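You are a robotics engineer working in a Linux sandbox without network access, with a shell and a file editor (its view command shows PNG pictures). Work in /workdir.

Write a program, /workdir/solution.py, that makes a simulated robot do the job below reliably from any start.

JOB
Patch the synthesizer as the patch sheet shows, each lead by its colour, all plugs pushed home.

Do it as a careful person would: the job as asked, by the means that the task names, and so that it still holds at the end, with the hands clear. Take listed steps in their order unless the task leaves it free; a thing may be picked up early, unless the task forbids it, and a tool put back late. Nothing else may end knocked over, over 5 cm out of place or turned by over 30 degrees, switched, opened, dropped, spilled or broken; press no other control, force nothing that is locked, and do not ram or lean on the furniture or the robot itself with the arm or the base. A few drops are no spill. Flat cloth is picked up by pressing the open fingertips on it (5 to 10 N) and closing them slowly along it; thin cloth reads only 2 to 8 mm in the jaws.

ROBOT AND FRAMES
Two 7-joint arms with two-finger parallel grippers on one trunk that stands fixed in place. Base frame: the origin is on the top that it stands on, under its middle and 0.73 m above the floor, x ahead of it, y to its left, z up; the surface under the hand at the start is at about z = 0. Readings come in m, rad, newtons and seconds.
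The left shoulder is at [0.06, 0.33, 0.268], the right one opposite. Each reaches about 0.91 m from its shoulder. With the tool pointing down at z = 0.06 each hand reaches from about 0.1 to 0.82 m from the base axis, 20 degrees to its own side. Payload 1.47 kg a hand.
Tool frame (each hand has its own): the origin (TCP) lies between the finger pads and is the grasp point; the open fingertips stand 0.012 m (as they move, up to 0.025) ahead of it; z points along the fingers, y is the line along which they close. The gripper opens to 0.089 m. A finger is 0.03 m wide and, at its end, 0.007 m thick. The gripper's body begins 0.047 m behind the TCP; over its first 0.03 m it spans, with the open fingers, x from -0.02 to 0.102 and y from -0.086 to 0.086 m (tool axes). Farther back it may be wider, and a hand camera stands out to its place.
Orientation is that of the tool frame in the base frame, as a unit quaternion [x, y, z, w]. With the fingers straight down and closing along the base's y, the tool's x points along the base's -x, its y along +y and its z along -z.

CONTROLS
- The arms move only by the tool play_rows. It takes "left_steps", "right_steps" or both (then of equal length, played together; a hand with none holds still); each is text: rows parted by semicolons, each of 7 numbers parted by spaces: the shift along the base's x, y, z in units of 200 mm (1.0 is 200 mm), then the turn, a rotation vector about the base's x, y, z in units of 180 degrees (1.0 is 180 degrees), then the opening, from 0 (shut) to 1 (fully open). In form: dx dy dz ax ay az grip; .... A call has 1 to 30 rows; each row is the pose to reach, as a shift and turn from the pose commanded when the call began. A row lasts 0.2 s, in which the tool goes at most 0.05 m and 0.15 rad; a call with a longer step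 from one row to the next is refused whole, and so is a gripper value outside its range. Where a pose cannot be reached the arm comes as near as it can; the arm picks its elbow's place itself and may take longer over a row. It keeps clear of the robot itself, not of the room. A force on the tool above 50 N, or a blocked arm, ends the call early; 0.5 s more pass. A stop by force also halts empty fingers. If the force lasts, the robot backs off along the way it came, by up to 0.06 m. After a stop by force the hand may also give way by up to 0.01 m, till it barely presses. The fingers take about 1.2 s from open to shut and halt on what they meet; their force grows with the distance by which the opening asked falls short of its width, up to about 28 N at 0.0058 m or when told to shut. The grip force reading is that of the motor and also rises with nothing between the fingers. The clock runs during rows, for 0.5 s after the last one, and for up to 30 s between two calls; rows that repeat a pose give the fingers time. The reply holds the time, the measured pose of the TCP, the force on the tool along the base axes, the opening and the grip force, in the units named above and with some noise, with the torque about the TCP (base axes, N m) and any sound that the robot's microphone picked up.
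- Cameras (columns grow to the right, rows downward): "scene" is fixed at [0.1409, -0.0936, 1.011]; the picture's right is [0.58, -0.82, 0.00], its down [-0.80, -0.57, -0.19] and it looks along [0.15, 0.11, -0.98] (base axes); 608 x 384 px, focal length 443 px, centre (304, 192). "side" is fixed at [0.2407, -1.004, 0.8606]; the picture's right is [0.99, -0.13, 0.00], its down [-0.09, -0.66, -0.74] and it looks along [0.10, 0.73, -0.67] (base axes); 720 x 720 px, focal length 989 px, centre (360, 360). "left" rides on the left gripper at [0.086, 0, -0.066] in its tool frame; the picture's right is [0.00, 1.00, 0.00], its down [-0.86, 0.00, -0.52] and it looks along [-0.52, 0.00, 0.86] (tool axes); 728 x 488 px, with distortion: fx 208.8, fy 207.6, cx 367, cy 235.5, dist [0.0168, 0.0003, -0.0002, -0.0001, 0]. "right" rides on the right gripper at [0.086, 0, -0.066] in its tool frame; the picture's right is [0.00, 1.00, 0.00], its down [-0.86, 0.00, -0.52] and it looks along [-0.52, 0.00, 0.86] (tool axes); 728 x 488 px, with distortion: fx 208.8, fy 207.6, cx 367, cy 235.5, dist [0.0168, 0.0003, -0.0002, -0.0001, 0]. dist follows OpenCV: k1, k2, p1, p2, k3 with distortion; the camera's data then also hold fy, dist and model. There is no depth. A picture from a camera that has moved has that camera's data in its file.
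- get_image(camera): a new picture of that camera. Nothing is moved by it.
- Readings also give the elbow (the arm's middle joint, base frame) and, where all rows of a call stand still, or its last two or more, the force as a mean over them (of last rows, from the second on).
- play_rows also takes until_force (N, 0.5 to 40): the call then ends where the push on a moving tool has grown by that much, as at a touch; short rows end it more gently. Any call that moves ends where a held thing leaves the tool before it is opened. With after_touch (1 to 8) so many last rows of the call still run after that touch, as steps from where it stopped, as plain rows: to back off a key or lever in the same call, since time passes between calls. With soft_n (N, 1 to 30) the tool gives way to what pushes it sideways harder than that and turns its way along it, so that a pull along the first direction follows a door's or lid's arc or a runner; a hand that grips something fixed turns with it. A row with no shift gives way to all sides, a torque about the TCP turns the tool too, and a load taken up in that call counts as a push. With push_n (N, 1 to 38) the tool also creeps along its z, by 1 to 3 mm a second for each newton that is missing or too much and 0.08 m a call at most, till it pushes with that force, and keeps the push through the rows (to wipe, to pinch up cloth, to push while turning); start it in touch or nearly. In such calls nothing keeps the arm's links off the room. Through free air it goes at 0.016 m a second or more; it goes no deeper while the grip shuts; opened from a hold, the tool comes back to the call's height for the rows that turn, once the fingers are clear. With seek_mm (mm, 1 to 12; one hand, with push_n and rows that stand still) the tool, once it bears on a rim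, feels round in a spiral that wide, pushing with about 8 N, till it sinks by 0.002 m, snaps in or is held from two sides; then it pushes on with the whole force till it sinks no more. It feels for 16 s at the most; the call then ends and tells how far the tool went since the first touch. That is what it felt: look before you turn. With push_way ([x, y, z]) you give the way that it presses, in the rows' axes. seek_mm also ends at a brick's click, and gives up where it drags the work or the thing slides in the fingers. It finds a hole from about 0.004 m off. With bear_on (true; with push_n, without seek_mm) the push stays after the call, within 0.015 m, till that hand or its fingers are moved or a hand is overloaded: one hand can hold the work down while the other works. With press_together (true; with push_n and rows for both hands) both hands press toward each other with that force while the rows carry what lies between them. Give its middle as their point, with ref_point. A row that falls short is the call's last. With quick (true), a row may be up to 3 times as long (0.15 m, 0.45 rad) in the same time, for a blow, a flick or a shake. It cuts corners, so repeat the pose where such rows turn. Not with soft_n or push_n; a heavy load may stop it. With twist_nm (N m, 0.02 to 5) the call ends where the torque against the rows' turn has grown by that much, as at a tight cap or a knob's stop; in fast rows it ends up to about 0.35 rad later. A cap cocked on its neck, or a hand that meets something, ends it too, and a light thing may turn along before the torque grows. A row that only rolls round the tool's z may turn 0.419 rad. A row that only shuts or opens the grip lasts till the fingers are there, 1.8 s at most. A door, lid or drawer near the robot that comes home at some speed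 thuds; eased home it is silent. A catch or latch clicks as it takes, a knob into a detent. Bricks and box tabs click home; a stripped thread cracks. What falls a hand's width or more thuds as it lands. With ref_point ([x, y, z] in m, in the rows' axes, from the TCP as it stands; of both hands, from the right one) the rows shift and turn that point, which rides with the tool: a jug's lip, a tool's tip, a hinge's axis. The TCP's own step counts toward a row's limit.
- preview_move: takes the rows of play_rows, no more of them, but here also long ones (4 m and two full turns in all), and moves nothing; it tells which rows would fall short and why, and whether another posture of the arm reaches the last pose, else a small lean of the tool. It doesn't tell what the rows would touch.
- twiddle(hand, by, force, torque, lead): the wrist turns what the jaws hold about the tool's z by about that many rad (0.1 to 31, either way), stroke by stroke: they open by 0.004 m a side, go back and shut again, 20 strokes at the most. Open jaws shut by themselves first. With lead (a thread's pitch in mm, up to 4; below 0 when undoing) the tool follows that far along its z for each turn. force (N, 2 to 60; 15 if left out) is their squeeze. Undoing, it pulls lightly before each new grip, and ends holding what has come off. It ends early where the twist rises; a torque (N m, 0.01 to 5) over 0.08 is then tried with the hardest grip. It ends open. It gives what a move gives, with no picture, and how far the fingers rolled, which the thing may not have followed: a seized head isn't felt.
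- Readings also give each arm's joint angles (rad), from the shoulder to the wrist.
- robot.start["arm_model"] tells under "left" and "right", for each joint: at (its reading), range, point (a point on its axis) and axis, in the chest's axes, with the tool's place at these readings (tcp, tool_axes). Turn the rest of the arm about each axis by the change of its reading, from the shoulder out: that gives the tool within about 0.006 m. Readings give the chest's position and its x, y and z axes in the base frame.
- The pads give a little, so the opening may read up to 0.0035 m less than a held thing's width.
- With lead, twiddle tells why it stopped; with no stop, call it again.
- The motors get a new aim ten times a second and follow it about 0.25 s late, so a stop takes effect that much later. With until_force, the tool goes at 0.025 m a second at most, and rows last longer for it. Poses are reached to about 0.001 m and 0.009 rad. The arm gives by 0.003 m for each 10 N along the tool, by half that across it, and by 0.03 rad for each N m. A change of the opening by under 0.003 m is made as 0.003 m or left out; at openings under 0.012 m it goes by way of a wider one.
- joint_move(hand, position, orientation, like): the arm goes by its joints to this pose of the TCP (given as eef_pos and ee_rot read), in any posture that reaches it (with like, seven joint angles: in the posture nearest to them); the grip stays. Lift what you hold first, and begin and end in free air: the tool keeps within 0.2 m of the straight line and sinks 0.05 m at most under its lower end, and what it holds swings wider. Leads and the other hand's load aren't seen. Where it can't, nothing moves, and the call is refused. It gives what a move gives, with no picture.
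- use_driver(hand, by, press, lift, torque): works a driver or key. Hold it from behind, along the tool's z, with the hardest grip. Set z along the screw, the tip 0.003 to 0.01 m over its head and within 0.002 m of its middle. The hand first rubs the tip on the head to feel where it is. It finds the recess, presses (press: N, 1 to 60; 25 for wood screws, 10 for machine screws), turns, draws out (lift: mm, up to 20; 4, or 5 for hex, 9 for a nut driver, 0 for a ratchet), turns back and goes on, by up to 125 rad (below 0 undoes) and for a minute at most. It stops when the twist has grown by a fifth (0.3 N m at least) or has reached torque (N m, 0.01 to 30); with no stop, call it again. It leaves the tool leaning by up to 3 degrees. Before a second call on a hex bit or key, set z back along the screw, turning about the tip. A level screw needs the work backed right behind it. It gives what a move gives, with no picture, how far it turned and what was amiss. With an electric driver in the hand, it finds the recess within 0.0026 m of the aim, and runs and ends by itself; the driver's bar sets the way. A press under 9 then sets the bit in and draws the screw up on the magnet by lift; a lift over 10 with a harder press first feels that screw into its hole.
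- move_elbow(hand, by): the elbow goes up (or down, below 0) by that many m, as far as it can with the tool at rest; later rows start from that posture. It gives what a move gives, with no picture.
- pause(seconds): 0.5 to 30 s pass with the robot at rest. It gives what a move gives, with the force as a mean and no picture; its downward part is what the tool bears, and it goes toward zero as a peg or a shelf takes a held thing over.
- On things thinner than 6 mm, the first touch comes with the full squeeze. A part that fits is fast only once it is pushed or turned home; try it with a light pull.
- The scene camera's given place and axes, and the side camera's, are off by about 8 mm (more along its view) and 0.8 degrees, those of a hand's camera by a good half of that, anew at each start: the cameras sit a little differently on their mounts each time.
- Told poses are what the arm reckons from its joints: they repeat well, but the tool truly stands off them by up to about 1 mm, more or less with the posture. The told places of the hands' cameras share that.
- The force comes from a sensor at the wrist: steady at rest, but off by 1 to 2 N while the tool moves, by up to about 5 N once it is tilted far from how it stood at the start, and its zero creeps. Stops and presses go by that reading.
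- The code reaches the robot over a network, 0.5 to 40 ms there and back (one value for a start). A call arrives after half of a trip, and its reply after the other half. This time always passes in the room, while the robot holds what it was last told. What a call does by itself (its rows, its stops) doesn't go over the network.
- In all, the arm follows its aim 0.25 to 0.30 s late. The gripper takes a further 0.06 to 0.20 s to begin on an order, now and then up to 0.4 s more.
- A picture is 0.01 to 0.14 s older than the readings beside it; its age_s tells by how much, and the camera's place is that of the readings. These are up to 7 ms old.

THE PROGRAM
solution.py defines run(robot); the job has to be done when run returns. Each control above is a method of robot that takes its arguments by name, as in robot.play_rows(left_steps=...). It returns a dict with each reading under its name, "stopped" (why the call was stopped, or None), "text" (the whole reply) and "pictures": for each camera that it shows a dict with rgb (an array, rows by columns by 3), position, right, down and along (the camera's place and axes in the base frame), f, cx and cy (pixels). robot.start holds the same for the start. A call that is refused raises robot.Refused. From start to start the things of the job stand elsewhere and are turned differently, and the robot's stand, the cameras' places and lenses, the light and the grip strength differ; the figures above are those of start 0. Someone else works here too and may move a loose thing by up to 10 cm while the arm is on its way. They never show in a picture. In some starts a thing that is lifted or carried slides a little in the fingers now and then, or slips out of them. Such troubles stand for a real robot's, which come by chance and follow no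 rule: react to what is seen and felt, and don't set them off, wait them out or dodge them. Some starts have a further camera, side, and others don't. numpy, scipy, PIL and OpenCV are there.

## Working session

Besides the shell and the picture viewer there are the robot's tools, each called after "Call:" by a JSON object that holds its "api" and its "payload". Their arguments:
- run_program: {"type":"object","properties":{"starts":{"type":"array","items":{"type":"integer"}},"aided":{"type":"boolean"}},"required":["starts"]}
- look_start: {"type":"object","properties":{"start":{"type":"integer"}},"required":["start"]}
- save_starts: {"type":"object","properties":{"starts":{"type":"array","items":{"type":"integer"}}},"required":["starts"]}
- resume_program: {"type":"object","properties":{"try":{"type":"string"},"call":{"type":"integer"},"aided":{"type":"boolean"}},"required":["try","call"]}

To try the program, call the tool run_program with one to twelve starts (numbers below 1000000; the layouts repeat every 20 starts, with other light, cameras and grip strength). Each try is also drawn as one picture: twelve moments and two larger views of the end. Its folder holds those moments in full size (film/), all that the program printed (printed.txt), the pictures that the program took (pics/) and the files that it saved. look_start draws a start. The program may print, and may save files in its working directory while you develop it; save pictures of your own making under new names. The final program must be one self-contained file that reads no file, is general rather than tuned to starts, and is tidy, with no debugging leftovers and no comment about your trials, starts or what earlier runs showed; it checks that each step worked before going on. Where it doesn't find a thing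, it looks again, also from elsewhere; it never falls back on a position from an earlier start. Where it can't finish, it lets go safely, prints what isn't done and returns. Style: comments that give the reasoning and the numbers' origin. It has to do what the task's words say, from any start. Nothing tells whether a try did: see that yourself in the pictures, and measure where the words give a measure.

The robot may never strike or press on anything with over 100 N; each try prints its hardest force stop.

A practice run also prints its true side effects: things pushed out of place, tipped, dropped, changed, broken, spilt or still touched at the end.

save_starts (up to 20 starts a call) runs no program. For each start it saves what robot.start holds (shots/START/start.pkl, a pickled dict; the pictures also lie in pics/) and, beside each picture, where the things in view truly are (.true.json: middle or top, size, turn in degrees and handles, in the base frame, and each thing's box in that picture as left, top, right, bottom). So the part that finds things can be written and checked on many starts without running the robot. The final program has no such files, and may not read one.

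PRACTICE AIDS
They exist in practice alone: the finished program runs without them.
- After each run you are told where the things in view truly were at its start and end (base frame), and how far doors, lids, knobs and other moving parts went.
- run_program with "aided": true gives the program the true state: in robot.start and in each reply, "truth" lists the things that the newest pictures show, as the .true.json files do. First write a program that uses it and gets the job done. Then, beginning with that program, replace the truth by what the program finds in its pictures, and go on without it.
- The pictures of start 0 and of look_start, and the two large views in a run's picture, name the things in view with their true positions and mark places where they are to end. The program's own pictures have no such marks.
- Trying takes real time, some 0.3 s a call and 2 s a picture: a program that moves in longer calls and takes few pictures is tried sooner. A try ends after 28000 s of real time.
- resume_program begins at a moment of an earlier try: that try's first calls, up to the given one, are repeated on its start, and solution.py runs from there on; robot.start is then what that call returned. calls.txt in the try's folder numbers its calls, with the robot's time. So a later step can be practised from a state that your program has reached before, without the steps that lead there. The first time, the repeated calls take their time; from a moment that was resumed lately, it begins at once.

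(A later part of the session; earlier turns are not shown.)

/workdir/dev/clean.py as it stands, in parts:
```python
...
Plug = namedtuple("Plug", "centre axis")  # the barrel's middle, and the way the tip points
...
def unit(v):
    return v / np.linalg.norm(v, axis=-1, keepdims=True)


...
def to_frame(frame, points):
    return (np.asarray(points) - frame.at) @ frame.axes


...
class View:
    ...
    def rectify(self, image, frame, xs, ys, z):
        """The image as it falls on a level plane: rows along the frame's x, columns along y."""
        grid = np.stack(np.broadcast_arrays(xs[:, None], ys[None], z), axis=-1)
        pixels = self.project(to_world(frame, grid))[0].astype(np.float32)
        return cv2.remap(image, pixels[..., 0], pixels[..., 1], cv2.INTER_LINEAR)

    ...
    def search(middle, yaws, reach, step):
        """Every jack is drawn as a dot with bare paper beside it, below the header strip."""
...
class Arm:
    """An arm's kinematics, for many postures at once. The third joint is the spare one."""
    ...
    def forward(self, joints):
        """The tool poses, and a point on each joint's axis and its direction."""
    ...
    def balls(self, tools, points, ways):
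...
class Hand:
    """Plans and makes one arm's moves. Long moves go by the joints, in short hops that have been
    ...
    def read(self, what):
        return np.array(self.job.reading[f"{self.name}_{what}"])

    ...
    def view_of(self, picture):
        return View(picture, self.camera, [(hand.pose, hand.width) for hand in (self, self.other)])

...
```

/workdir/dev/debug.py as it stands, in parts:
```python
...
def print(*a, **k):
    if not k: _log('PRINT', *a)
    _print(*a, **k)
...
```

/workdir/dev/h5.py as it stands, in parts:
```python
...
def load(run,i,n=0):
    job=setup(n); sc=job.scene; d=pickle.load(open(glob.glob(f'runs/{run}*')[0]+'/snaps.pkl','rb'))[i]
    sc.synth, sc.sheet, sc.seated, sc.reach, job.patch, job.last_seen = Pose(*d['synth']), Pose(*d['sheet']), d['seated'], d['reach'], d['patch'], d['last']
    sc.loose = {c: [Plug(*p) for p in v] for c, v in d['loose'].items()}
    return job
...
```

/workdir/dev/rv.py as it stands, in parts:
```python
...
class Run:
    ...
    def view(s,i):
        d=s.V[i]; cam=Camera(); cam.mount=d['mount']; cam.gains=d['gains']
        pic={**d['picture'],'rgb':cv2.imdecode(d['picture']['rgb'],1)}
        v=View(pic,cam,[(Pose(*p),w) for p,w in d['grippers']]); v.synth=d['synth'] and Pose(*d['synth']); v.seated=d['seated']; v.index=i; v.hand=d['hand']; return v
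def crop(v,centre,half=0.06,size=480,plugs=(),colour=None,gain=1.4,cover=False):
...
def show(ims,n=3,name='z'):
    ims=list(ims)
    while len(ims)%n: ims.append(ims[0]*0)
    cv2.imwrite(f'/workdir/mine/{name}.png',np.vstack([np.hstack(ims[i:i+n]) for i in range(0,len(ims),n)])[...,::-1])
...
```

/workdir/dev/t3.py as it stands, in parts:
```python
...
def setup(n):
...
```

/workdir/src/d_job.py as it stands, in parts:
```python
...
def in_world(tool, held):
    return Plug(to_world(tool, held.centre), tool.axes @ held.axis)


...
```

```bash
cd /workdir && grep -E "joint|play_" runs/016_start2/log.txt | cut -c1-330; ./lg 016_start1 250 | awk '/SNAP 6 /,/SNAP 10 /' | grep -v -E "^\[ *[0-9]+\] (let_go|plug_in|find_loose|choose_grip|take|bring|insert) ?[a-z]*( \(.*)?$"
```

```text
[   1]     play_ l #1 t2 [0.3732, 0.1188, 0.2814] q [ 0.34 -0.35  0.22  2.23  0.08  1.26 -2.62]  F [0.0, 0.0, 0.0] w 0.0296  
[   1]     play_ r #2 t4 [0.3639, -0.286, 0.3139] q [ 1.23 -0.88 -0.7   2.29 -0.53  1.6  -2.42]  F [0.0, 0.0, -0.1] w 0.0296  
[   2]     joint r #3 t6 [0.4963, -0.2987, 0.5044] q [ 0.39 -0.59 -0.22  2.05 -0.17  0.98 -2.33] dq0.01 F [0.8, 0.5, 0.4] w 0.0296  
[   2]     joint r #4 t7 [0.5604, -0.3304, 0.5718] q [-0.01 -0.45  0.01  1.95  0.01  0.71 -2.31] dq0.01 F [1.1, 1.1, -0.3] w 0.0296  
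[   3]     joint l #5 t9 [0.3798, 0.0706, 0.2783] q [ 0.47 -0.23  0.19  2.14  0.05  1.23 -2.51] dq0.45 F [-0.1, -0.1, -0.1] w 0.0296  ['the left forearm leant on something, up to 67 N', 'hardest press of base, trunk or arm so far: 67 N', 'stops so far: 1', 'stopped (left hand): the arm was blocked (forearm on something outside);
[   4]     joint l #6 t10 [0.364, -0.0063, 0.254] q [ 0.7  -0.04  0.17  2.   -0.07  1.22 -1.66] dq0.09 F [-0.1, -0.1, 0.0] w 0.0296  ['the left forearm leant on something, up to 42 N', 'hardest press of base, trunk or arm so far: 67 N', 'stops so far: 1']
[   4]     joint l #7 t12 [0.3377, -0.0685, 0.2302] q [ 1.    0.12  0.04  1.88 -0.17  1.23 -1.  ] dq0.04 F [-0.3, 0.0, 0.0] w 0.0296  ['hardest press of base, trunk or arm so far: 67 N', 'stops so far: 1']
[   5]     joint l #8 t13 [0.2893, -0.0924, 0.2239] q [ 1.13  0.06  0.17  2.04 -0.59  1.16 -1.22] dq0.17 F [0.1, 0.3, 0.1] w 0.0296  ['hardest press of base, trunk or arm so far: 67 N', 'stops so far: 1']
[   6]     joint l #9 t15 [0.3422, -0.0617, 0.1902] q [ 0.61  0.16  0.38  1.96 -0.13  1.13 -2.1 ] dq0.02 F [0.2, -0.1, 0.1] w 0.0296  ['hardest press of base, trunk or arm so far: 67 N', 'stops so far: 1']
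[   7]     joint l #10 t17 [0.4116, -0.0476, 0.2068] q [ 0.13  0.24  0.58  1.88  0.28  1.11 -2.89] dq0.02 F [-0.2, -0.3, -0.5] w 0.0296  ['hardest press of base, trunk or arm so far: 67 N', 'stops so far: 1']
[   8]     joint l #11 t18 [0.4117, -0.0474, 0.2282] q [ 0.13  0.22  0.58  1.85  0.29  1.16 -2.88] dq0.02 F [0.0, 0.0, -0.1] w 0.0296  ['hardest press of base, trunk or arm so far: 67 N', 'stops so far: 1']
[   8]     joint l #12 t19 [0.5582, 0.1107, 0.37] q [ 0.05 -0.1   0.32  1.89  0.15  0.94 -2.6 ] dq0.16 F [-0.1, -0.1, -0.2] w 0.0296  ['the left forearm leant on something, up to 83 N', 'hardest press of base, trunk or arm so far: 67 N', 'stops so far: 2, the hardest at 50 N', 'stopped (left hand): the force on the tool passed i
[   9]     joint l #13 t20 [0.5579, 0.1102, 0.3715] q [ 0.05 -0.1   0.32  1.89  0.14  0.94 -2.59] dq0.35 F [-0.2, -0.2, -0.1] w 0.0296  ['the left forearm leant on something, up to 53 N', 'hardest press of base, trunk or arm so far: 67 N', 'stops so far: 3, the hardest at 50 N', 'stopped (left hand): the arm was blocked (forearm
[ 610] SNAP 6 clock 792.1
[ 623]   <- find_loose 7.9s ['c[ 0.2758 -0.1668  0.0165] ax[-1.     0.005  0.   ]', 'c[ 0.2755 -0.2111  0.0165] ax[-1.     0.006  0.   ]']
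[ 623]      TRUTH [('y', [0.274, -0.166, 0.017], -90.0, 90), ('y', [0.274, -0.21, 0.017], -90.0, 90)]
[ 623] choose_direct
[ 626]   <- choose_direct 2.9s ('right c[ 0.2755 -0.2111  0.0165] ax[-1.     0.006  0.   ] open 0.030 cost 0.71 held [-0.0093 -0.      0.0226] [0.57 0.   0.82] q [-0.33  0.56  0.6   2.18 -0.01  1.41 -2.77]', ('IN', 5))
[ 632]   <- take 6.8s c[ 0.2755 -0.2114  0.0165] ax[-1.     0.005 -0.   ]
[ 633]      TRUTH [('y', [0.274, -0.166, 0.017], -90.0, 90), ('y', [0.274, -0.211, 0.017], -90.0, 90)]
[ 650]   <- bring 17.5s -30
[ 651]   probe c[ 0.3078 -0.0986  0.1107] ax[ 0.001  0.    -1.   ] [('y', [0.272, -0.153, 0.017], -155.0, 82), ('y', [0.307, -0.098, 0.109], -114.0, 5)]
[ 677]   NOTE t874 ['the right tool went since the first touch: [0.0084, -0.0104, -0.033]', 'stopped in row 5 (right hand): it sank and bears again, or is held from two sides; the commanded pose is now the measured one']
[ 677]   probe c[ 0.317  -0.1089  0.0752] ax[ 0.026 -0.015 -1.   ] [('y', [0.274, -0.162, 0.017], -82.0, 90), ('y', [0.31, -0.105, 0.082], -117.0, 70)]
[ 679] push_home ('IN', 5)
[ 698] leave yellow
[ 705]      TRUTH [('y', [0.274, -0.154, 0.017], -86.0, 90), ('y', [0.282, -0.117, 0.075], -98.0, 89)]
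[ 705]      TRUTH [('y', [0.274, -0.154, 0.017], -86.0, 90), ('y', [0.282, -0.117, 0.075], -98.0, 89)]
[ 705] inspect
[ 717] PRINT The yellow plug is no longer in its jack.
[ 717] SNAP 7 clock 938.0
[ 729]   <- find_loose 9.3s ['c[ 0.2762 -0.1539  0.0165] ax[-0.998 -0.068  0.   ]', 'c[ 0.2842 -0.1174  0.074 ] ax[-0.999  0.035  0.   ]']
[ 729]      TRUTH [('y', [0.274, -0.154, 0.017], -86.0, 90), ('y', [0.282, -0.117, 0.075], -98.0, 89)]
[ 729] choose_direct
[ 729]   <- choose_direct 0.0s None
[ 729]   <- choose_grip 0.0s None
[ 729]   <- choose_grip 0.2s right c[ 0.2842 -0.1174  0.074 ] ax[-0.999  0.035  0.   ] open 0.030 cost 0.50 held [ 0.0313 -0.      0.0242] [-0.98 -0.   -0.21] q [ 1.2  -0.42 -0.3   2.88 -0.55  0.67  1.39]
[ 740]   <- take TROUBLE the right hand did not close on the plug [('y', [0.274, -0.153, 0.017], -86.0, 90), ('y', [0.283, -0.117, 0.075], -96.0, 89), ('g', [0.365, -0.098, 0.076], -152.0, 0), ('g', [0.31, 0.002, 0.076], -66.0, 1), ('r', [0.365, 0.00
[ 740]   <- plug_in TROUBLE the right hand did not close on the plug 
[ 740] PRINT The yellow lead: the right hand did not close on the plug.
[ 744] SNAP 8 clock 999.2
[ 759]   <- find_loose 13.5s ['c[ 0.2756 -0.1543  0.0165] ax[-0.998 -0.07   0.   ]', 'c[ 0.2835 -0.1183  0.074 ] ax[-1.     0.014  0.   ]']
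[ 759]      TRUTH [('y', [0.274, -0.153, 0.017], -86.0, 90), ('y', [0.283, -0.117, 0.075], -97.0, 89)]
[ 759] choose_direct
[ 759]   <- choose_direct 0.0s None
[ 759]   <- choose_grip 0.0s None
[ 759]   <- choose_grip 0.2s right c[ 0.2835 -0.1183  0.074 ] ax[-1.     0.014  0.   ] open 0.030 cost 0.30 held [-0.036  -0.      0.0185] [1. 0. 0.] q [ 0.82 -0.38 -0.    2.85 -0.    0.67 -2.3 ]
[ 764]   <- take 5.0s c[ 0.2835 -0.1181  0.074 ] ax[-1.     0.018  0.   ]
[ 765]      TRUTH [('y', [0.274, -0.153, 0.017], -86.0, 90), ('y', [0.283, -0.118, 0.075], -102.0, 89)]
[ 765] draw_out yellow
[ 776]      TRUTH [('y', [0.275, -0.164, 0.017], -87.0, 90), ('y', [0.278, -0.186, 0.017], -101.0, 85)]
[ 776] SNAP 9 clock 1068.3
[ 784]   <- find_loose 6.3s ['c[ 0.2772 -0.1648  0.0165] ax[-0.998 -0.057  0.   ]', 'c[ 0.2791 -0.1874  0.0165] ax[-0.978  0.21  -0.   ]']
[ 784]      TRUTH [('y', [0.275, -0.164, 0.017], -87.0, 90), ('y', [0.278, -0.186, 0.017], -101.0, 85)]
[ 784] choose_direct
[ 784]   <- choose_direct 0.1s None
[ 784]   <- choose_grip 0.1s None
[ 784]   <- choose_grip 0.1s None
[ 784]   <- plug_in TROUBLE its plug lies where no grip has room 
[ 784] PRINT The yellow lead: its plug lies where no grip has room.
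[ 784] SNAP 10 clock 1081.8
```

View /workdir/runs/016_start2/film.png

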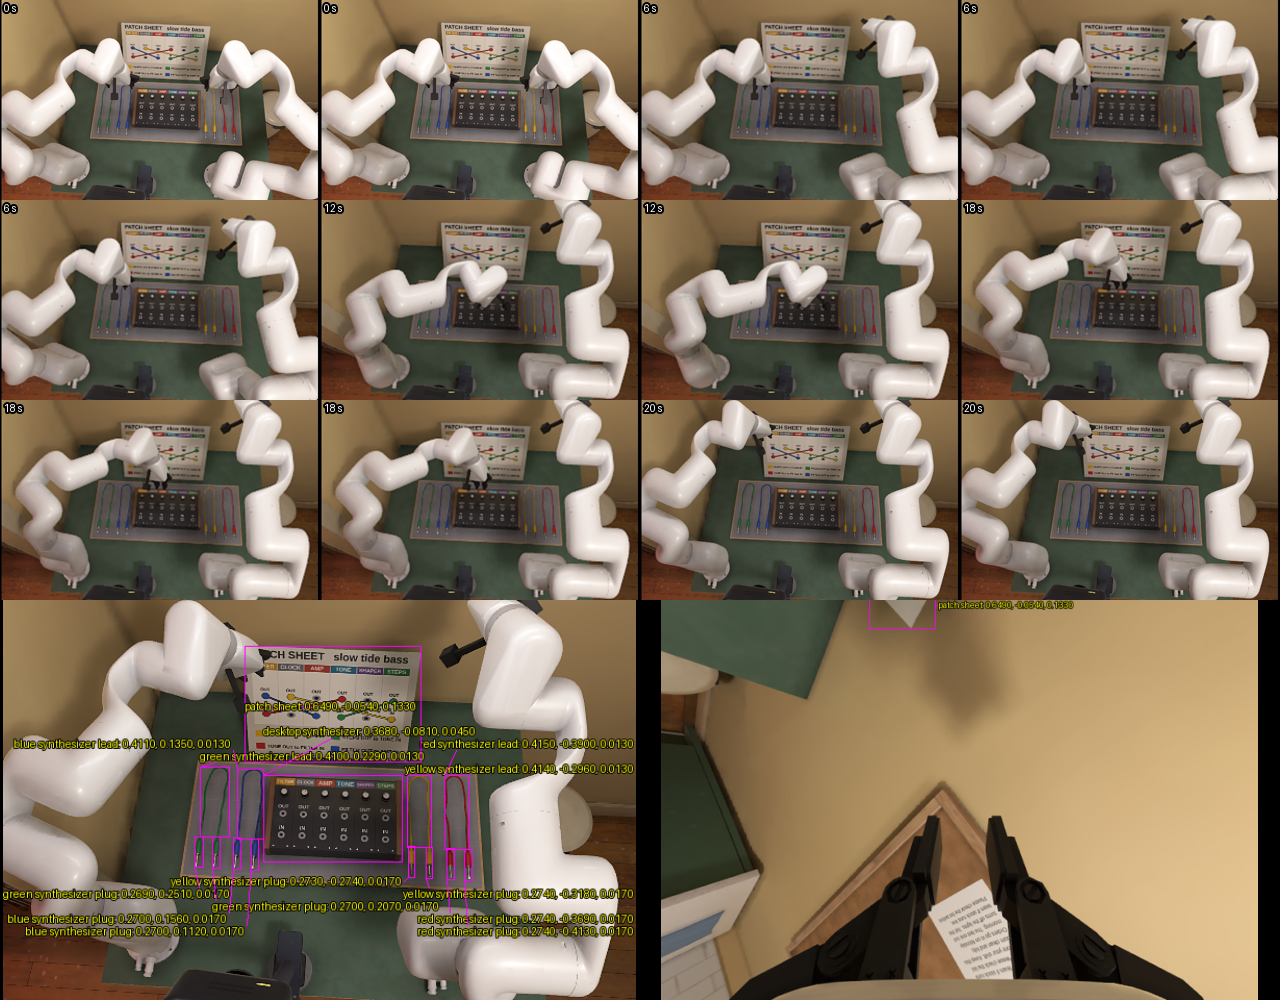

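```bash
cd /workdir && grep -h -E "leant" runs/00[239]*/log.txt runs/00[239]*/printed.txt 2>/dev/null | cut -c1-260 | head -12; cat > dev/h7.py <<'E'
exec(open('dev/h5.py').read().split("if __name__=='__main__':\n    job=load")[0])
job=setup(2); h=job.left
for q in ([0.34,-0.35,0.22,2.23,0.08,1.26,-2.62],[0.47,-0.23,0.19,2.14,0.05,1.23,-2.51],[0.7,-0.04,0.17,2.,-0.07,1.22,-1.66],[1.,0.12,0.04,1.88,-0.17,1.23,-1.],[1.13,0.06,0.17,2.04,-0.59,1.16,-1.22],[0.61,0.16,0.38,1.96,-0.13,1.13,-2.1],[0.13,0.24,0.58,1.88,0.28,1.11,-2.89],[0.05,-0.1,0.32,1.89,0.15,0.94,-2.6],Hand.PARKED):
    b=h.arm.balls(*h.arm.forward(np.array(q)))[0]; print(q[:4],(b[:6,1]+Arm.RADII[:6]).round(3),b[2],b[3],b[4])
for n in range(20):
    s=pickle.load(open(f'shots/{n}/start.pkl','rb')); j=setup(n); q=np.array(s['left_joint angles']); b=j.left.arm.balls(*j.left.arm.forward(q))[0]
    print(n,j.scene.synth.at.round(3),round(np.degrees(j.scene.synth.axes[1,0]),1),q.round(2),(b[:,1]+Arm.RADII).max().round(3),'side' in s['pictures'],j.left.arm.points[0].round(3), np.round(s['pictures']['scene']['position'],2))
E
python3 dev/h7.py
```

```text
[ 142]     play_ l #160 t267 [0.2873, 0.2235, 0.2571] q [-0.25 -0.69 -0.18  2.79  0.83  1.57 -2.17]  F [-0.3, -2.4, 1.7] w 0.0281  ['the left forearm leant on something, up to 71 N', 'hardest press of base, trunk or arm so far: 68 N', 'stops so far: 1', 'stopp
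     q [-0.656  0.29   0.967  2.208  0.047  1.59  -2.772] elbow [0.1752, 0.364, 0.5399] sw 14 gf 0.0 T [0.03, -0.16, -0.03] ['the left forearm leant on something, up to 42 N', 'hardest press of base, trunk or arm so far: 38 N', 'stops so far: 1', 'stopped in r
     q [-0.637  0.323  0.951  2.217  0.026  1.557 -2.752] elbow [0.183, 0.3682, 0.5361] sw 15 gf 0.0 T [-0.01, -0.11, 0.0] ['the left forearm leant on something, up to 45 N', 'hardest press of base, trunk or arm so far: 43 N', 'stops so far: 2', 'stopped in ro
     q [-0.641  0.321  0.958  2.22   0.035  1.559 -2.77 ] elbow [0.183, 0.3682, 0.5361] sw 15 gf 0.0 T [-0.05, -0.1, 0.06] ['the left forearm leant on something, up to 55 N', 'hardest press of base, trunk or arm so far: 55 N', 'stops so far: 3', 'stopped in ro
     q [-0.641  0.321  0.958  2.22   0.035  1.559 -2.768] elbow [0.183, 0.3682, 0.5361] sw 15 gf 22.3 T [-0.02, -0.12, 0.02] ['the left forearm leant on something, up to 10 N', 'hardest press of base, trunk or arm so far: 55 N', 'stops so far: 3']
     q [-0.705  0.15   1.     2.164  0.143  1.726 -2.833] elbow [0.1428, 0.343, 0.5531] sw 8 gf 22.2 T [0.0, -0.11, 0.01] ['the left forearm leant on something, up to 7 N', 'hardest press of base, trunk or arm so far: 55 N', 'stops so far: 3']
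     q [-0.988  0.145  1.108  2.26  -0.051  1.656 -2.939] elbow [0.135, 0.3591, 0.555] sw 8 gf 0.1 T [-0.03, -0.1, 0.02] ['the left forearm leant on something, up to 68 N', 'hardest press of base, trunk or arm so far: 55 N', 'stops so far: 4', 'stopped (left h
     q [-0.988  0.145  1.108  2.26  -0.052  1.656 -2.939] elbow [0.135, 0.3591, 0.555] sw 8 gf 0.0 T [-0.01, -0.12, 0.01] ['the left forearm leant on something, up to 15 N', 'hardest press of base, trunk or arm so far: 55 N', 'stops so far: 4']
     q [-0.984  0.145  1.105  2.262 -0.059  1.651 -2.932] elbow [0.135, 0.3591, 0.555] sw 8 gf 0.0 T [-0.02, -0.12, -0.01] ['the left forearm leant on something, up to 41 N', 'hardest press of base, trunk or arm so far: 55 N', 'stops so far: 5', 'stopped in ro
     q [-0.983  0.145  1.101  2.264 -0.066  1.642 -2.923] elbow [0.1362, 0.359, 0.555] sw 8 gf 0.1 T [0.02, -0.15, -0.03] ['the left forearm leant on something, up to 50 N', 'hardest press of base, trunk or arm so far: 55 N', 'stops so far: 6', 'stopped in row
     q [-0.983  0.145  1.103  2.262 -0.065  1.649 -2.936] elbow [0.1348, 0.3588, 0.555] sw 8 gf 0.0 T [-0.01, -0.14, -0.01] ['the left forearm leant on something, up to 46 N', 'hardest press of base, trunk or arm so far: 55 N', 'stops so far: 7', 'stopped in r
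     q [-0.983  0.145  1.103  2.262 -0.065  1.649 -2.936] elbow [0.1348, 0.3588, 0.555] sw 8 gf 22.5 T [-0.01, -0.14, -0.02] ['the left forearm leant on something, up to 7 N', 'hardest press of base, trunk or arm so far: 55 N', 'stops so far: 7']
[0.34, -0.35, 0.22, 2.23] [0.393 0.397 0.447 0.336 0.335 0.297] [0.04  0.392 0.566] [-0.027  0.281  0.556] [0.092 0.28  0.608]
[0.47, -0.23, 0.19, 2.14] [0.389 0.389 0.435 0.332 0.319 0.275] [0.08  0.38  0.568] [0.001 0.277 0.562] [0.122 0.264 0.61 ]
[0.7, -0.04, 0.17, 2.0] [0.374 0.357 0.394 0.31  0.271 0.217] [0.134 0.339 0.563] [0.035 0.255 0.562] [0.153 0.216 0.603]
[1.0, 0.12, 0.04, 1.88] [0.353 0.316 0.343 0.278 0.218 0.158] [0.161 0.288 0.552] [0.049 0.223 0.553] [0.16  0.163 0.589]
[1.13, 0.06, 0.17, 2.04] [0.357 0.324 0.336 0.301 0.212 0.149] [0.144 0.281 0.557] [0.019 0.246 0.558] [0.111 0.157 0.583]
[0.61, 0.16, 0.38, 1.96] [0.355 0.32  0.351 0.279 0.223 0.167] [0.181 0.296 0.546] [0.072 0.224 0.553] [0.189 0.168 0.574]
[0.13, 0.24, 0.58, 1.88] [0.368 0.347 0.391 0.292 0.274 0.227] [0.209 0.336 0.534] [0.126 0.237 0.55 ] [0.254 0.219 0.569]
[0.05, -0.1, 0.32, 1.89] [0.381 0.372 0.428 0.307 0.331 0.301] [0.103 0.373 0.566] [0.056 0.252 0.562] [0.17  0.276 0.622]
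[ 0.   -0.45  0.    1.95] [0.39  0.39  0.45  0.32  0.385 0.38 ] [-0.02   0.395  0.554] [-0.02   0.265  0.554] [0.056 0.33  0.638]
0 [ 0.37  -0.023  0.   ] 0.0 [ 0.85 -0.28 -0.19  2.01 -0.05  1.41 -2.46] 0.467 True [0.06  0.33  0.268] [ 0.14 -0.09  1.01]
1 [0.369 0.027 0.   ] 0.0 [ 0.87 -0.48 -0.49  2.31 -0.23  1.27 -2.64] 0.53 True [0.06  0.33  0.268] [-0.14  0.05  1.29]
2 [ 0.368 -0.081  0.   ] 0.0 [ 0.34 -0.35  0.22  2.22  0.08  1.26 -2.62] 0.447 True [0.06  0.33  0.268] [-0.11 -0.09  1.3 ]
3 [0.37  0.034 0.   ] 0.0 [ 0.89 -0.47 -0.27  2.09 -0.12  1.5  -2.49] 0.513 True [0.06  0.33  0.268] [ 0.1  -0.02  1.  ]
4 [0.371 0.014 0.   ] 0.0 [ 1.07 -0.48 -0.41  2.11 -0.19  1.48 -2.42] 0.526 True [0.06  0.33  0.268] [0.6  0.05 0.99]
5 [0.319 0.027 0.   ] 0.0 [ 0.78 -0.53 -0.22  2.1  -0.11  1.57 -2.55] 0.52 True [0.06  0.33  0.268] [-0.04 -0.2   1.32]
6 [ 0.366 -0.012  0.   ] 0.0 [ 0.69 -0.28 -0.26  2.13 -0.07  1.29 -2.68] 0.474 True [0.06  0.33  0.268] [0.04 0.06 0.98]
7 [ 0.353 -0.005  0.   ] 3.0 [ 0.63 -0.45 -0.08  2.14 -0.04  1.46 -2.58] 0.491 True [0.06  0.33  0.268] [0.   0.02 0.98]
8 [ 0.37  -0.023  0.   ] 0.0 [ 0.72 -0.42 -0.13  2.12 -0.05  1.44 -2.54] 0.49 True [0.06  0.33  0.268] [ 0.16 -0.02  1.02]
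9 [0.314 0.006 0.   ] 1.0 [ 0.81 -0.37 -0.39  2.16 -0.14  1.33 -2.66] 0.501 True [0.06  0.33  0.268] [-0.09 -0.    0.78]
10 [ 0.32  -0.023  0.   ] 0.0 [ 0.48 -0.42  0.06  2.12  0.02  1.44 -2.62] 0.471 True [0.06  0.33  0.268] [-0.18 -0.15  1.29]
11 [0.369 0.027 0.   ] 0.0 [ 0.9  -0.43 -0.49  2.26 -0.21  1.27 -2.64] 0.521 True [0.06  0.33  0.268] [0.2  0.06 1.02]
12 [0.369 0.077 0.   ] 0.0 [ 0.89 -0.46 -0.48  2.22 -0.22  1.35 -2.64] 0.527 True [0.06  0.33  0.268] [0.16 0.07 1.02]
13 [ 0.37  -0.023  0.   ] 0.0 [ 0.62 -0.47 -0.08  2.21 -0.04  1.4  -2.58] 0.493 True [0.06  0.33  0.268] [0.06 0.09 0.98]
14 [0.369 0.027 0.   ] 0.0 [ 0.95 -0.46 -0.32  2.06 -0.14  1.52 -2.47] 0.514 True [0.06  0.33  0.268] [0.16 0.09 1.02]
15 [0.369 0.077 0.   ] 0.0 [ 0.88 -0.5  -0.51  2.32 -0.25  1.28 -2.64] 0.537 True [0.06  0.33  0.268] [0.05 0.1  0.98]
16 [ 0.37  -0.023  0.   ] 0.0 [ 0.8  -0.36 -0.18  2.16 -0.06  1.34 -2.49] 0.483 True [0.06  0.33  0.268] [-0.09  0.    0.78]
17 [ 0.37  -0.023  0.   ] 0.0 [ 0.63 -0.49 -0.1   2.22 -0.04  1.41 -2.59] 0.499 True [0.06  0.33  0.268] [ 0.11 -0.02  1.01]
18 [ 0.369 -0.023  0.   ] 0.0 [ 0.7  -0.22 -0.24  2.06 -0.05  1.3  -2.66] 0.462 True [0.06  0.33  0.268] [0.11 0.03 1.  ]
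19 [ 0.369 -0.023  0.   ] 0.0 [ 0.78 -0.34 -0.16  2.06 -0.05  1.42 -2.5 ] 0.478 True [0.06  0.33  0.268] [-0.09  0.01  0.78]
```

```bash
cd /workdir && python3 -c "
import cv2,numpy as np,glob
ims=[]
for n in (2,0,1):
    for c in ('left','scene'):
        im=cv2.imread(f'shots/{n}/pics/000_{c}.png'); im=cv2.resize(im,(728,488)); ims.append(np.clip(im*1.25,0,255).astype(np.uint8))
cv2.imwrite('mine/z.png',np.vstack([np.hstack(ims[i:i+2]) for i in (0,2,4)]))"; ls shots/2/pics
```

```text
000_left.json
000_left.png
000_left.true.json
000_right.json
000_right.png
000_right.true.json
000_scene.json
000_scene.png
000_scene.true.json
000_side.json
000_side.png
000_side.true.json
```

View /workdir/mine/z.png

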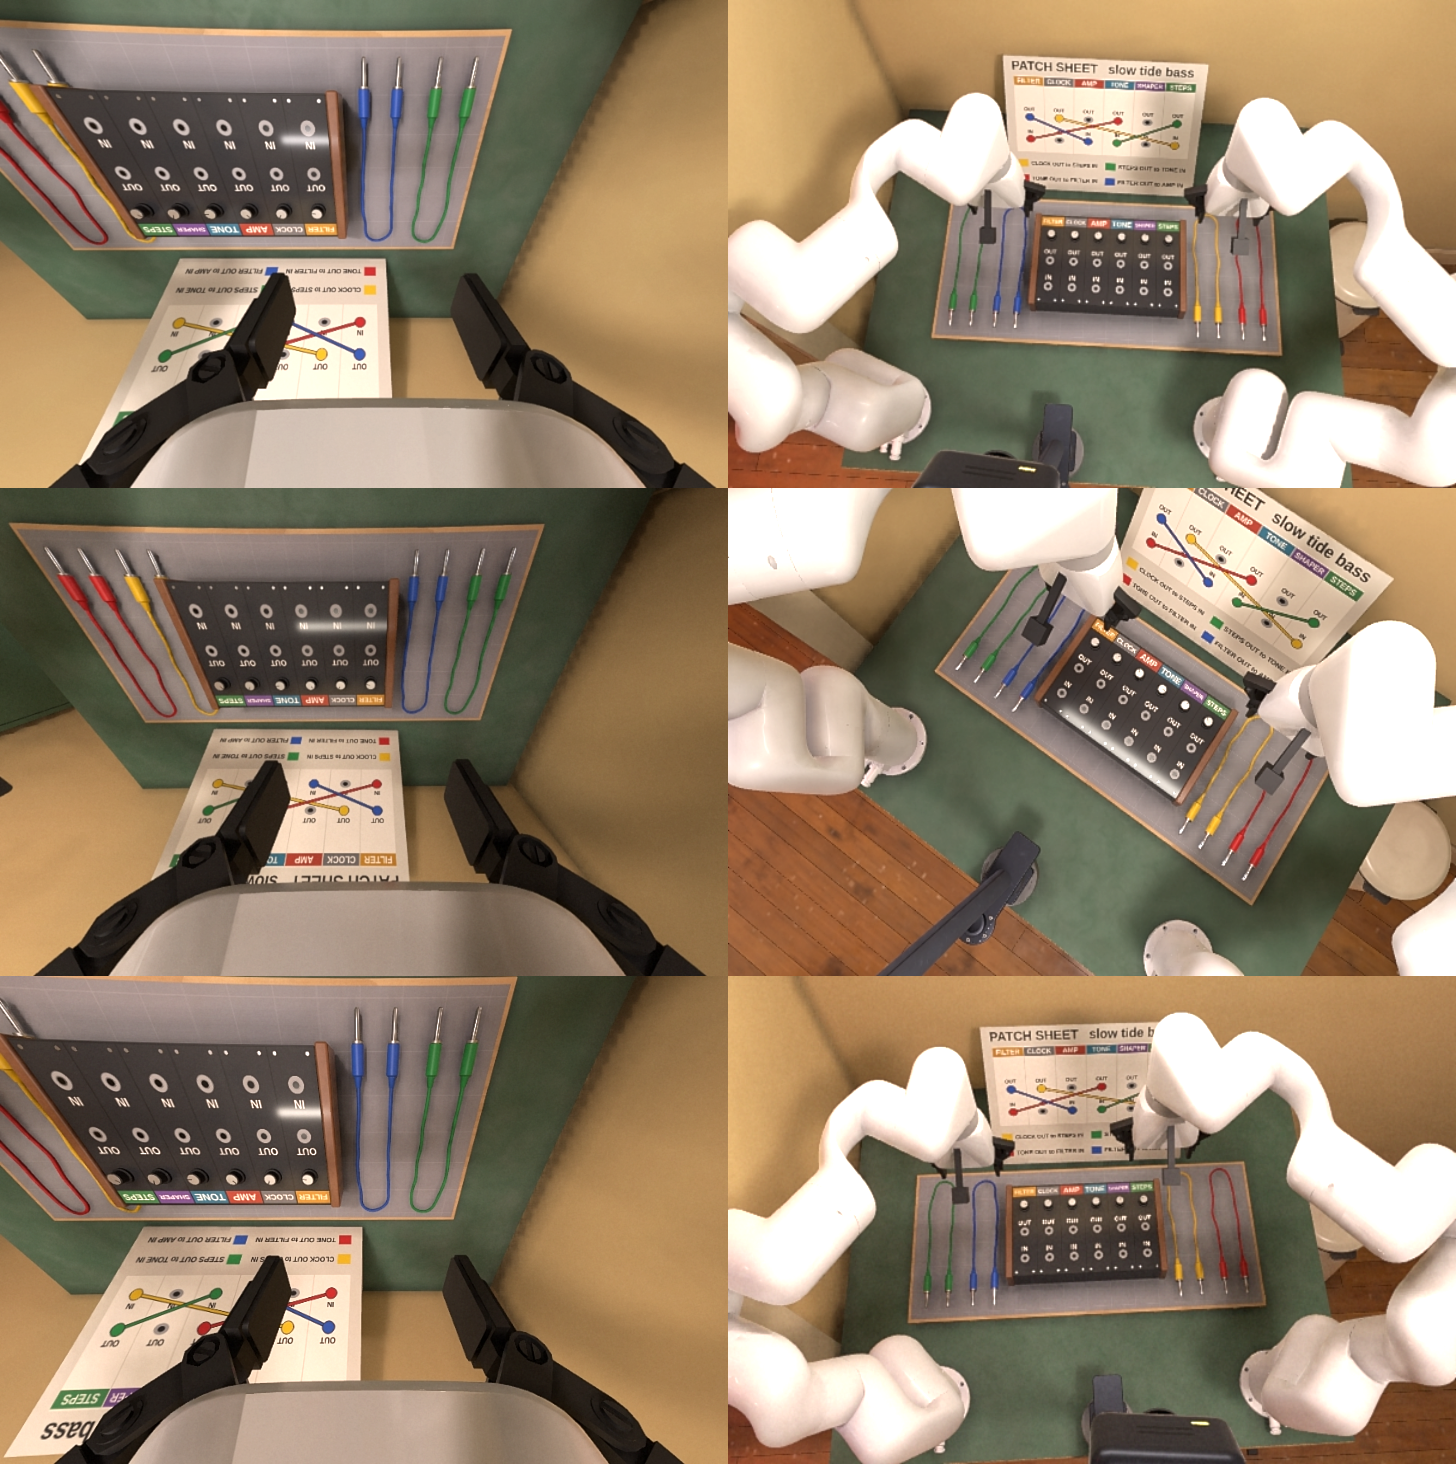

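```bash
cd /workdir && cat > dev/h7.py <<'E'
exec(open('dev/h5.py').read().split("if __name__=='__main__':\n    job=load")[0])
import re
def rel(n,q,tag):
    j=setup(n); h=j.left; st=h.arm.forward(np.array(q)); b=h.arm.balls(*st)[0]; l=to_frame(j.scene.synth,b); e=l[:,1]+Arm.RADII; i=e.argmax()
    print(tag,n,'ball',i,'x %.3f y+r %.3f z %.3f'%(l[i,0],e[i],l[i,2]),e[:6].round(3), l[:6,0].round(2))
rel(2,[0.47,-0.23,0.19,2.14,0.05,1.23,-2.51],'hit'); rel(2,[0.05,-0.1,0.32,1.89,0.15,0.94,-2.6],'hit')
rel(0,[-0.25,-0.69,-0.18,2.79,0.83,1.57,-2.17],'hit');rel(0,[-0.641,0.321,0.958,2.22,0.035,1.559,-2.77],'hit');rel(0,[-0.983,0.145,1.103,2.262,-0.065,1.649,-2.936],'hit');rel(0,[-0.705,0.15,1.,2.164,0.143,1.726,-2.833],'hit')
for n in (2,1,17,5,7,9): rel(n,pickle.load(open(f'shots/{n}/start.pkl','rb'))['left_joint angles'],'start')
# free postures from the logs
best={}
for d,n in (('013_start0',0),('015_start0',0),('016_start1',1),('010_start0',0)):
    j=setup(n); Q=[[float(x) for x in re.search(r'q \[([^\]]*)\]',l).group(1).split()] for l in open(f'runs/{d}/log.txt') if re.search(r' l #\d',l) and 'leant' not in l]
    l=to_frame(j.scene.synth,j.left.arm.balls(*j.left.arm.forward(np.array(Q))))
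    for (x,y,z),r in zip(l.reshape(-1,3),np.tile(Arm.RADII,len(Q))): k=round(x/0.03); best[k]=max(best.get(k,0),y+r)
print([(round(k*0.03,2),round(float(v),3)) for k,v in sorted(best.items())])
# bench edge
for n in (0,1,2,5,7,9,12):
    j=setup(n); v=j.left.view_of(j.robot.start['pictures']['left']); xs=np.arange(-0.4,0.35,0.002); ys=np.arange(0.3,0.65,0.002)
    ims=globals().setdefault('ims',[]); ims.append(v.rectify(v.rgb,j.scene.synth,xs,ys,0.0))
cv2.imwrite('mine/z.png',np.clip(np.hstack(ims)*1.4,0,255)[...,::-1])
E
python3 dev/h7.py
```

```text
hit 2 ball 2 x -0.288 y+r 0.516 z 0.568 [0.47  0.47  0.516 0.413 0.4   0.356] [-0.32 -0.33 -0.29 -0.37 -0.25 -0.19]
hit 2 ball 2 x -0.265 y+r 0.509 z 0.566 [0.462 0.453 0.509 0.388 0.412 0.382] [-0.3  -0.29 -0.27 -0.31 -0.2  -0.13]
hit 0 ball 8 x -0.141 y+r 0.506 z 0.419 [0.399 0.386 0.44  0.321 0.425 0.439] [-0.38 -0.45 -0.48 -0.43 -0.35 -0.3 ]
hit 0 ball 2 x -0.169 y+r 0.506 z 0.520 [0.432 0.451 0.506 0.386 0.411 0.38 ] [-0.25 -0.19 -0.17 -0.21 -0.08 -0.04]
hit 0 ball 2 x -0.227 y+r 0.501 z 0.546 [0.427 0.442 0.501 0.373 0.424 0.407] [-0.27 -0.23 -0.23 -0.24 -0.12 -0.07]
hit 0 ball 2 x -0.208 y+r 0.483 z 0.545 [0.419 0.426 0.483 0.359 0.39  0.364] [-0.27 -0.23 -0.21 -0.25 -0.12 -0.07]
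start 2 ball 2 x -0.327 y+r 0.528 z 0.566 [0.474 0.478 0.528 0.417 0.416 0.378] [-0.33 -0.36 -0.33 -0.39 -0.27 -0.22]
start 1 ball 2 x -0.324 y+r 0.503 z 0.536 [0.407 0.45  0.503 0.388 0.412 0.376] [-0.33 -0.35 -0.32 -0.38 -0.25 -0.19]
start 17 ball 2 x -0.348 y+r 0.522 z 0.548 [0.442 0.471 0.522 0.411 0.42  0.379] [-0.35 -0.38 -0.35 -0.41 -0.3  -0.24]
start 5 ball 2 x -0.289 y+r 0.493 z 0.540 [0.404 0.444 0.493 0.386 0.4   0.355] [-0.29 -0.32 -0.29 -0.36 -0.25 -0.19]
start 7 ball 2 x -0.299 y+r 0.513 z 0.552 [0.437 0.464 0.513 0.406 0.409 0.364] [-0.31 -0.34 -0.3  -0.37 -0.26 -0.2 ]
start 9 ball 2 x -0.246 y+r 0.499 z 0.550 [0.417 0.446 0.499 0.384 0.404 0.367] [-0.26 -0.27 -0.25 -0.3  -0.18 -0.12]
[(-0.6, 0.451), (-0.57, 0.462), (-0.54, 0.46), (-0.51, 0.484), (-0.48, 0.474), (-0.45, 0.48), (-0.42, 0.481), (-0.39, 0.481), (-0.36, 0.493), (-0.33, 0.504), (-0.3, 0.485), (-0.27, 0.502), (-0.24, 0.471), (-0.21, 0.479), (-0.18, 0.475), (-0.15, 0.474), (-0.12, 0.459), (-0.09, 0.456), (-0.06, 0.457), (-0.03, 0.479), (0.0, 0.468), (0.03, 0.435), (0.06, 0.425), (0.09, 0.44), (0.12, 0.436), (0.15, 0.435), (0.18, 0.434), (0.21, 0.407), (0.24, 0.421), (0.27, 0.317)][ WARN:0@0.357] global loadsave.cpp:1063 imwrite_ Unsupported depth image for selected encoder is fallbacked to CV_8U.
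```

View /workdir/mine/z.png

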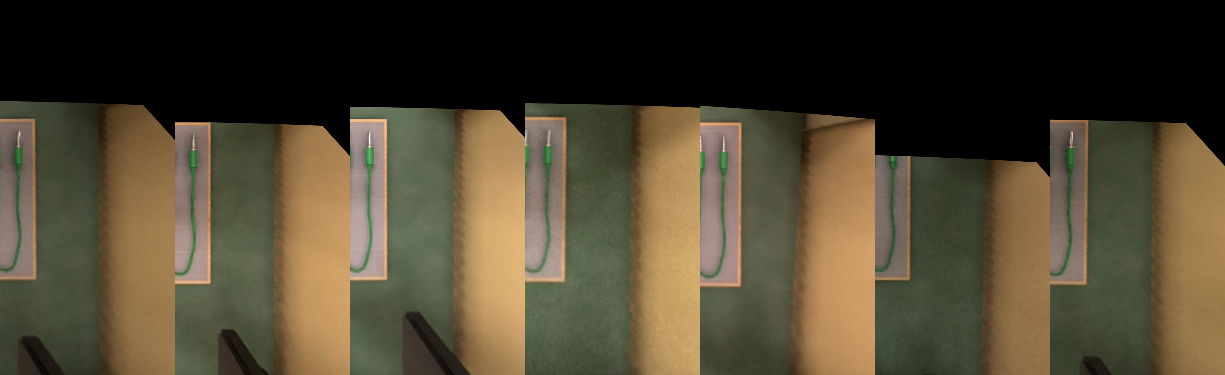

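```bash
cd /workdir && grep -B3 -E "<- bring" runs/016_start1/log.txt | grep -E "view|<- bring" | cut -c1-80 | paste - - ; grep -E "probe" runs/016_start1/log.txt | cut -c1-200 | grep -E "ax\[ *-?0.0[0-9]* +-?0.0?[0-9]* +-1" | grep -E " 0\.1[01][0-9]*\] ax"; grep "<- choose_direct" runs/016_start1/log.txt | cut -c1-200 | head -4;  awk '/<- take 6.8s c\[ 0.2755/,/push_home/' runs/016_start1/log.txt | grep -E "#" | cut -c1-140
```

```text
[  66]     view 19 right [ 0.24  -0.001  0.146]	[  66]   <- bring 18.7s 0
[ 166]     view 27 right [0.295 0.068 0.211]	[ 166]   <- bring 17.8s 80
[ 256]     view 35 left [ 0.188 -0.067  0.128]	[ 256]   <- bring 32.9s 30
[ 359]     view 43 left [ 0.347 -0.008  0.221]	[ 359]   <- bring 26.6s -80
[ 453]     view 51 left [0.172 0.051 0.138]	[ 453]   <- bring 25.7s 0
[ 581]     view 59 left [0.305 0.22  0.22 ]	[ 581]   <- bring 24.9s -50
[ 650]     view 67 right [ 0.201 -0.039  0.145]	[ 650]   <- bring 17.5s -30
[  67]   probe c[0.3631 0.0009 0.1101] ax[ 0.005 -0.001 -1.   ] [('r', [0.363, 0.001, 0.109], -86.0, 2), ('r', [0.329, -0.247, 0.017], -34.0, 82)]
[ 168]   probe c[0.3091 0.1511 0.1109] ax[ 0.002  0.003 -1.   ] [('r', [0.365, 0.002, 0.076], -83.0, 0), ('r', [0.309, 0.152, 0.111], 9.0, 0)]
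[ 257]   probe c[0.3088 0.0011 0.1103] ax[-0.001 -0.002 -1.   ] [('g', [0.262, 0.308, 0.018], -156.0, 81), ('g', [0.308, 0.001, 0.107], -65.0, 2)]
[ 361]   probe c[ 0.3634 -0.0991  0.1107] ax[-0.001 -0.001 -1.   ] [('g', [0.364, -0.099, 0.109], -158.0, 0), ('g', [0.31, 0.002, 0.076], -66.0, 0)]
[ 455]   probe c[0.3086 0.0508 0.1108] ax[-0.001 -0.004 -1.   ] [('b', [0.308, 0.051, 0.108], -84.0, 1), ('b', [0.239, 0.197, 0.018], 65.0, 80)]
[ 651]   probe c[ 0.3078 -0.0986  0.1107] ax[ 0.001  0.    -1.   ] [('y', [0.272, -0.153, 0.017], -155.0, 82), ('y', [0.307, -0.098, 0.109], -114.0, 5)]
[  40]   <- choose_direct 0.6s ('right c[ 0.2748 -0.2626  0.0165] ax[-1.     0.004  0.   ] open 0.030 cost 0.93 held [-0.0093  0.      0.0226] [0.57 0.   0.82] q [-0.45  0.54  0.6   2.22 -0.1   1.43 -
[ 215]   <- choose_direct 6.0s ('left c[0.2754 0.3142 0.0165] ax[-1.    -0.003 -0.   ] open 0.030 cost 2.31 held [-0.0085  0.      0.025 ] [0.7  0.   0.71] q [-0.29  0.29  0.3   2.39 -0.01  1.26 -2.93
[ 416]   <- choose_direct 13.8s ('left c[0.2741 0.2612 0.0165] ax[-1.    -0.021 -0.   ] open 0.023 cost 1.73 held [-0.0083  0.      0.0234] [0.64 0.   0.77] q [-0.2   0.37  0.3   2.32  0.12  1.31 -2.9
[ 626]   <- choose_direct 2.9s ('right c[ 0.2755 -0.2111  0.0165] ax[-1.     0.006  0.   ] open 0.030 cost 0.71 held [-0.0093 -0.      0.0226] [0.57 0.   0.82] q [-0.33  0.56  0.6   2.18 -0.01  1.41 -
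[ 637]     play_ r #422 t840 [0.2954, -0.1905, 0.0893] q [-0.34  0.15  0.69  2.38  0.16  1.29 -2.75]  F [-0.3, 0.2, 0.2] w 0.0152 3.5 
[ 638]     joint r #423 t842 [0.2956, -0.1898, 0.0894] q [ 0.32  0.12  0.03  2.38  0.23  1.31 -2.82] dq0.03 F [-0.2, 0.3, 0.3] w 0.0152  
[ 642]     play_ r #424 t845 [0.2929, -0.163, 0.1385] q [ 0.39 -0.25  0.13  2.54  0.19  1.16 -2.52]  F [-0.2, -0.1, 0.2] w 0.0152 3.5 
[ 645]     play_ r #425 t848 [0.2907, -0.1235, 0.1648] q [ 0.42 -0.52  0.44  2.69 -0.    0.93 -1.95]  F [0.2, 0.1, -0.1] w 0.0152 3.5 
[ 646]     joint r #426 t849 [0.2901, -0.1232, 0.164] q [ 0.86 -0.46  0.    2.68 -0.25  0.96 -1.76] dq0.00 F [-0.1, 0.0, 0.0] w 0.0152  
[ 648]     play_ r #427 t851 [0.2914, -0.0889, 0.1427] q [ 0.76 -0.31  0.38  2.68 -0.65  0.9  -1.05]  F [0.2, -0.1, -0.1] w 0.0152 3.5 
[ 649]     joint r #428 t852 [0.2916, -0.0892, 0.1428] q [ 1.1  -0.28  0.04  2.66 -0.74  0.98 -0.97] dq0.04 F [0.4, -0.3, -0.5] w 0.0152  
[ 651]     play_ r #429 t854 [0.2906, -0.0888, 0.1322] q [ 1.1  -0.25  0.05  2.67 -0.76  0.95 -0.95]  F [0.0, -0.1, 0.0] w 0.0152 4 
[ 677]     play_ r #430 t874 [0.2993, -0.0986, 0.0961] q [ 1.03 -0.14  0.07  2.7  -0.88  0.86 -0.82]  F [-0.9, -0.8, 2.1] w 0.0147  ['the ri
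[ 679]     play_ r #431 t876 [0.2993, -0.0986, 0.0961] q [ 1.03 -0.14  0.07  2.7  -0.89  0.86 -0.82]  F [0.1, 0.0, 0.6] w 0.026  
```

```bash
cd /workdir && cat > dev/h8.py <<'E'
exec(open('dev/rv.py').read())
r=Run('016_start1'); ims=[]
for i,col,c,a in ((19,'red',(-0.0093,0,0.0226),(0.57,0,0.82)),(35,'green',(-0.0085,0,0.025),(0.7,0,0.71)),(51,'blue',(-0.0083,0,0.0234),(0.64,0,0.77)),(67,'yellow',(-0.0093,0,0.0226),(0.57,0,0.82)),(27,'red',(0,0,0.0195),(0,0,1)),(43,'green',(0,0,0.0195),(0,0,1))):
    v=r.view(i); tool=v.grippers[0][0]; p=in_world(tool,Plug(np.array(c),unit(np.array(a,float))))
    ims.append(crop(v,p.centre+0.015*p.axis,0.05,480,[p]))
show(ims,3)
E
python3 dev/h8.py
```

```text
(no output)
```

View /workdir/mine/z.png

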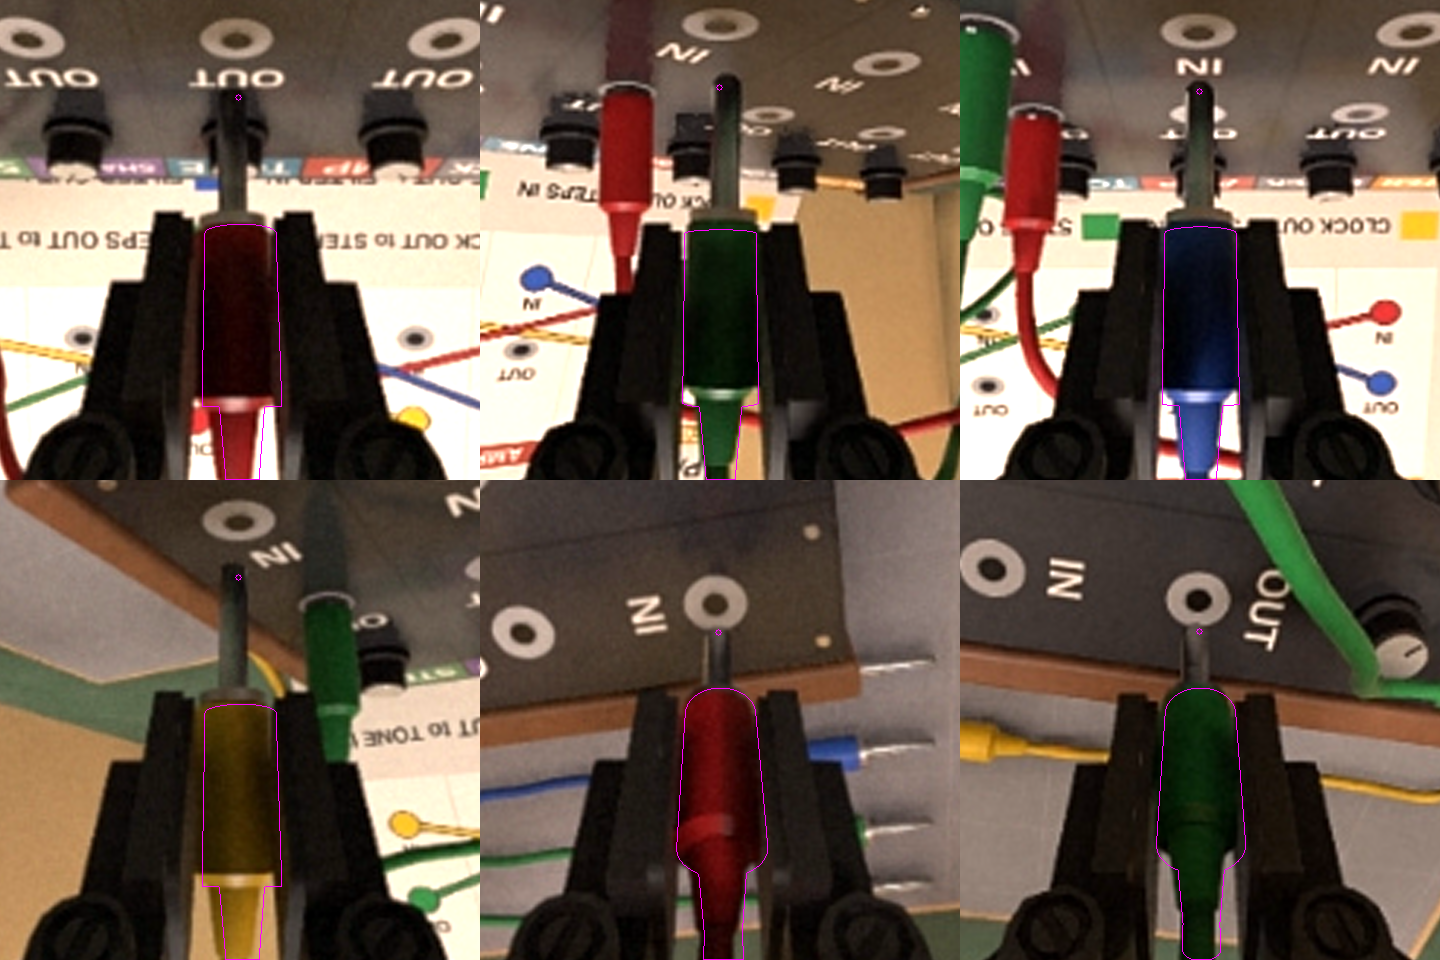

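```bash
cd /workdir && python3 -c "
import cv2,numpy as np,glob,json
for n in range(20):
    j=json.load(open(f'shots/{n}/pics/000_side.json')); print(n,np.round(j['position'],2),end='; ')
ims=[cv2.resize(cv2.imread(f'shots/{n}/pics/000_side.png'),(480,480)) for n in (2,0,5)]
cv2.imwrite('mine/z.png',np.clip(np.hstack(ims)*1.3,0,255).astype(np.uint8))"
```

```text
0 [ 0.24 -1.    0.86]; 1 [ 0.56 -0.22  0.97]; 2 [ 0.56 -0.3   0.98]; 3 [ 0.11 -0.63  0.65]; 4 [ 0.03 -0.69  0.54]; 5 [0.55 0.09 0.99]; 6 [ 0.62 -0.09  0.98]; 7 [ 0.61 -0.16  0.98]; 8 [ 0.06 -0.78  0.44]; 9 [0.1  0.1  1.01]; 10 [ 0.57 -0.19  0.97]; 11 [ 0.04 -0.7   0.49]; 12 [ 0.59 -0.51  0.73]; 13 [ 0.01 -0.67  0.61]; 14 [ 0.17 -0.76  0.41]; 15 [ 0.58 -0.5   0.75]; 16 [0.18 0.03 1.02]; 17 [ 0.55 -0.7   0.64]; 18 [ 0.5  -0.31  1.34]; 19 [ 0.17 -0.03  1.02]; 
```

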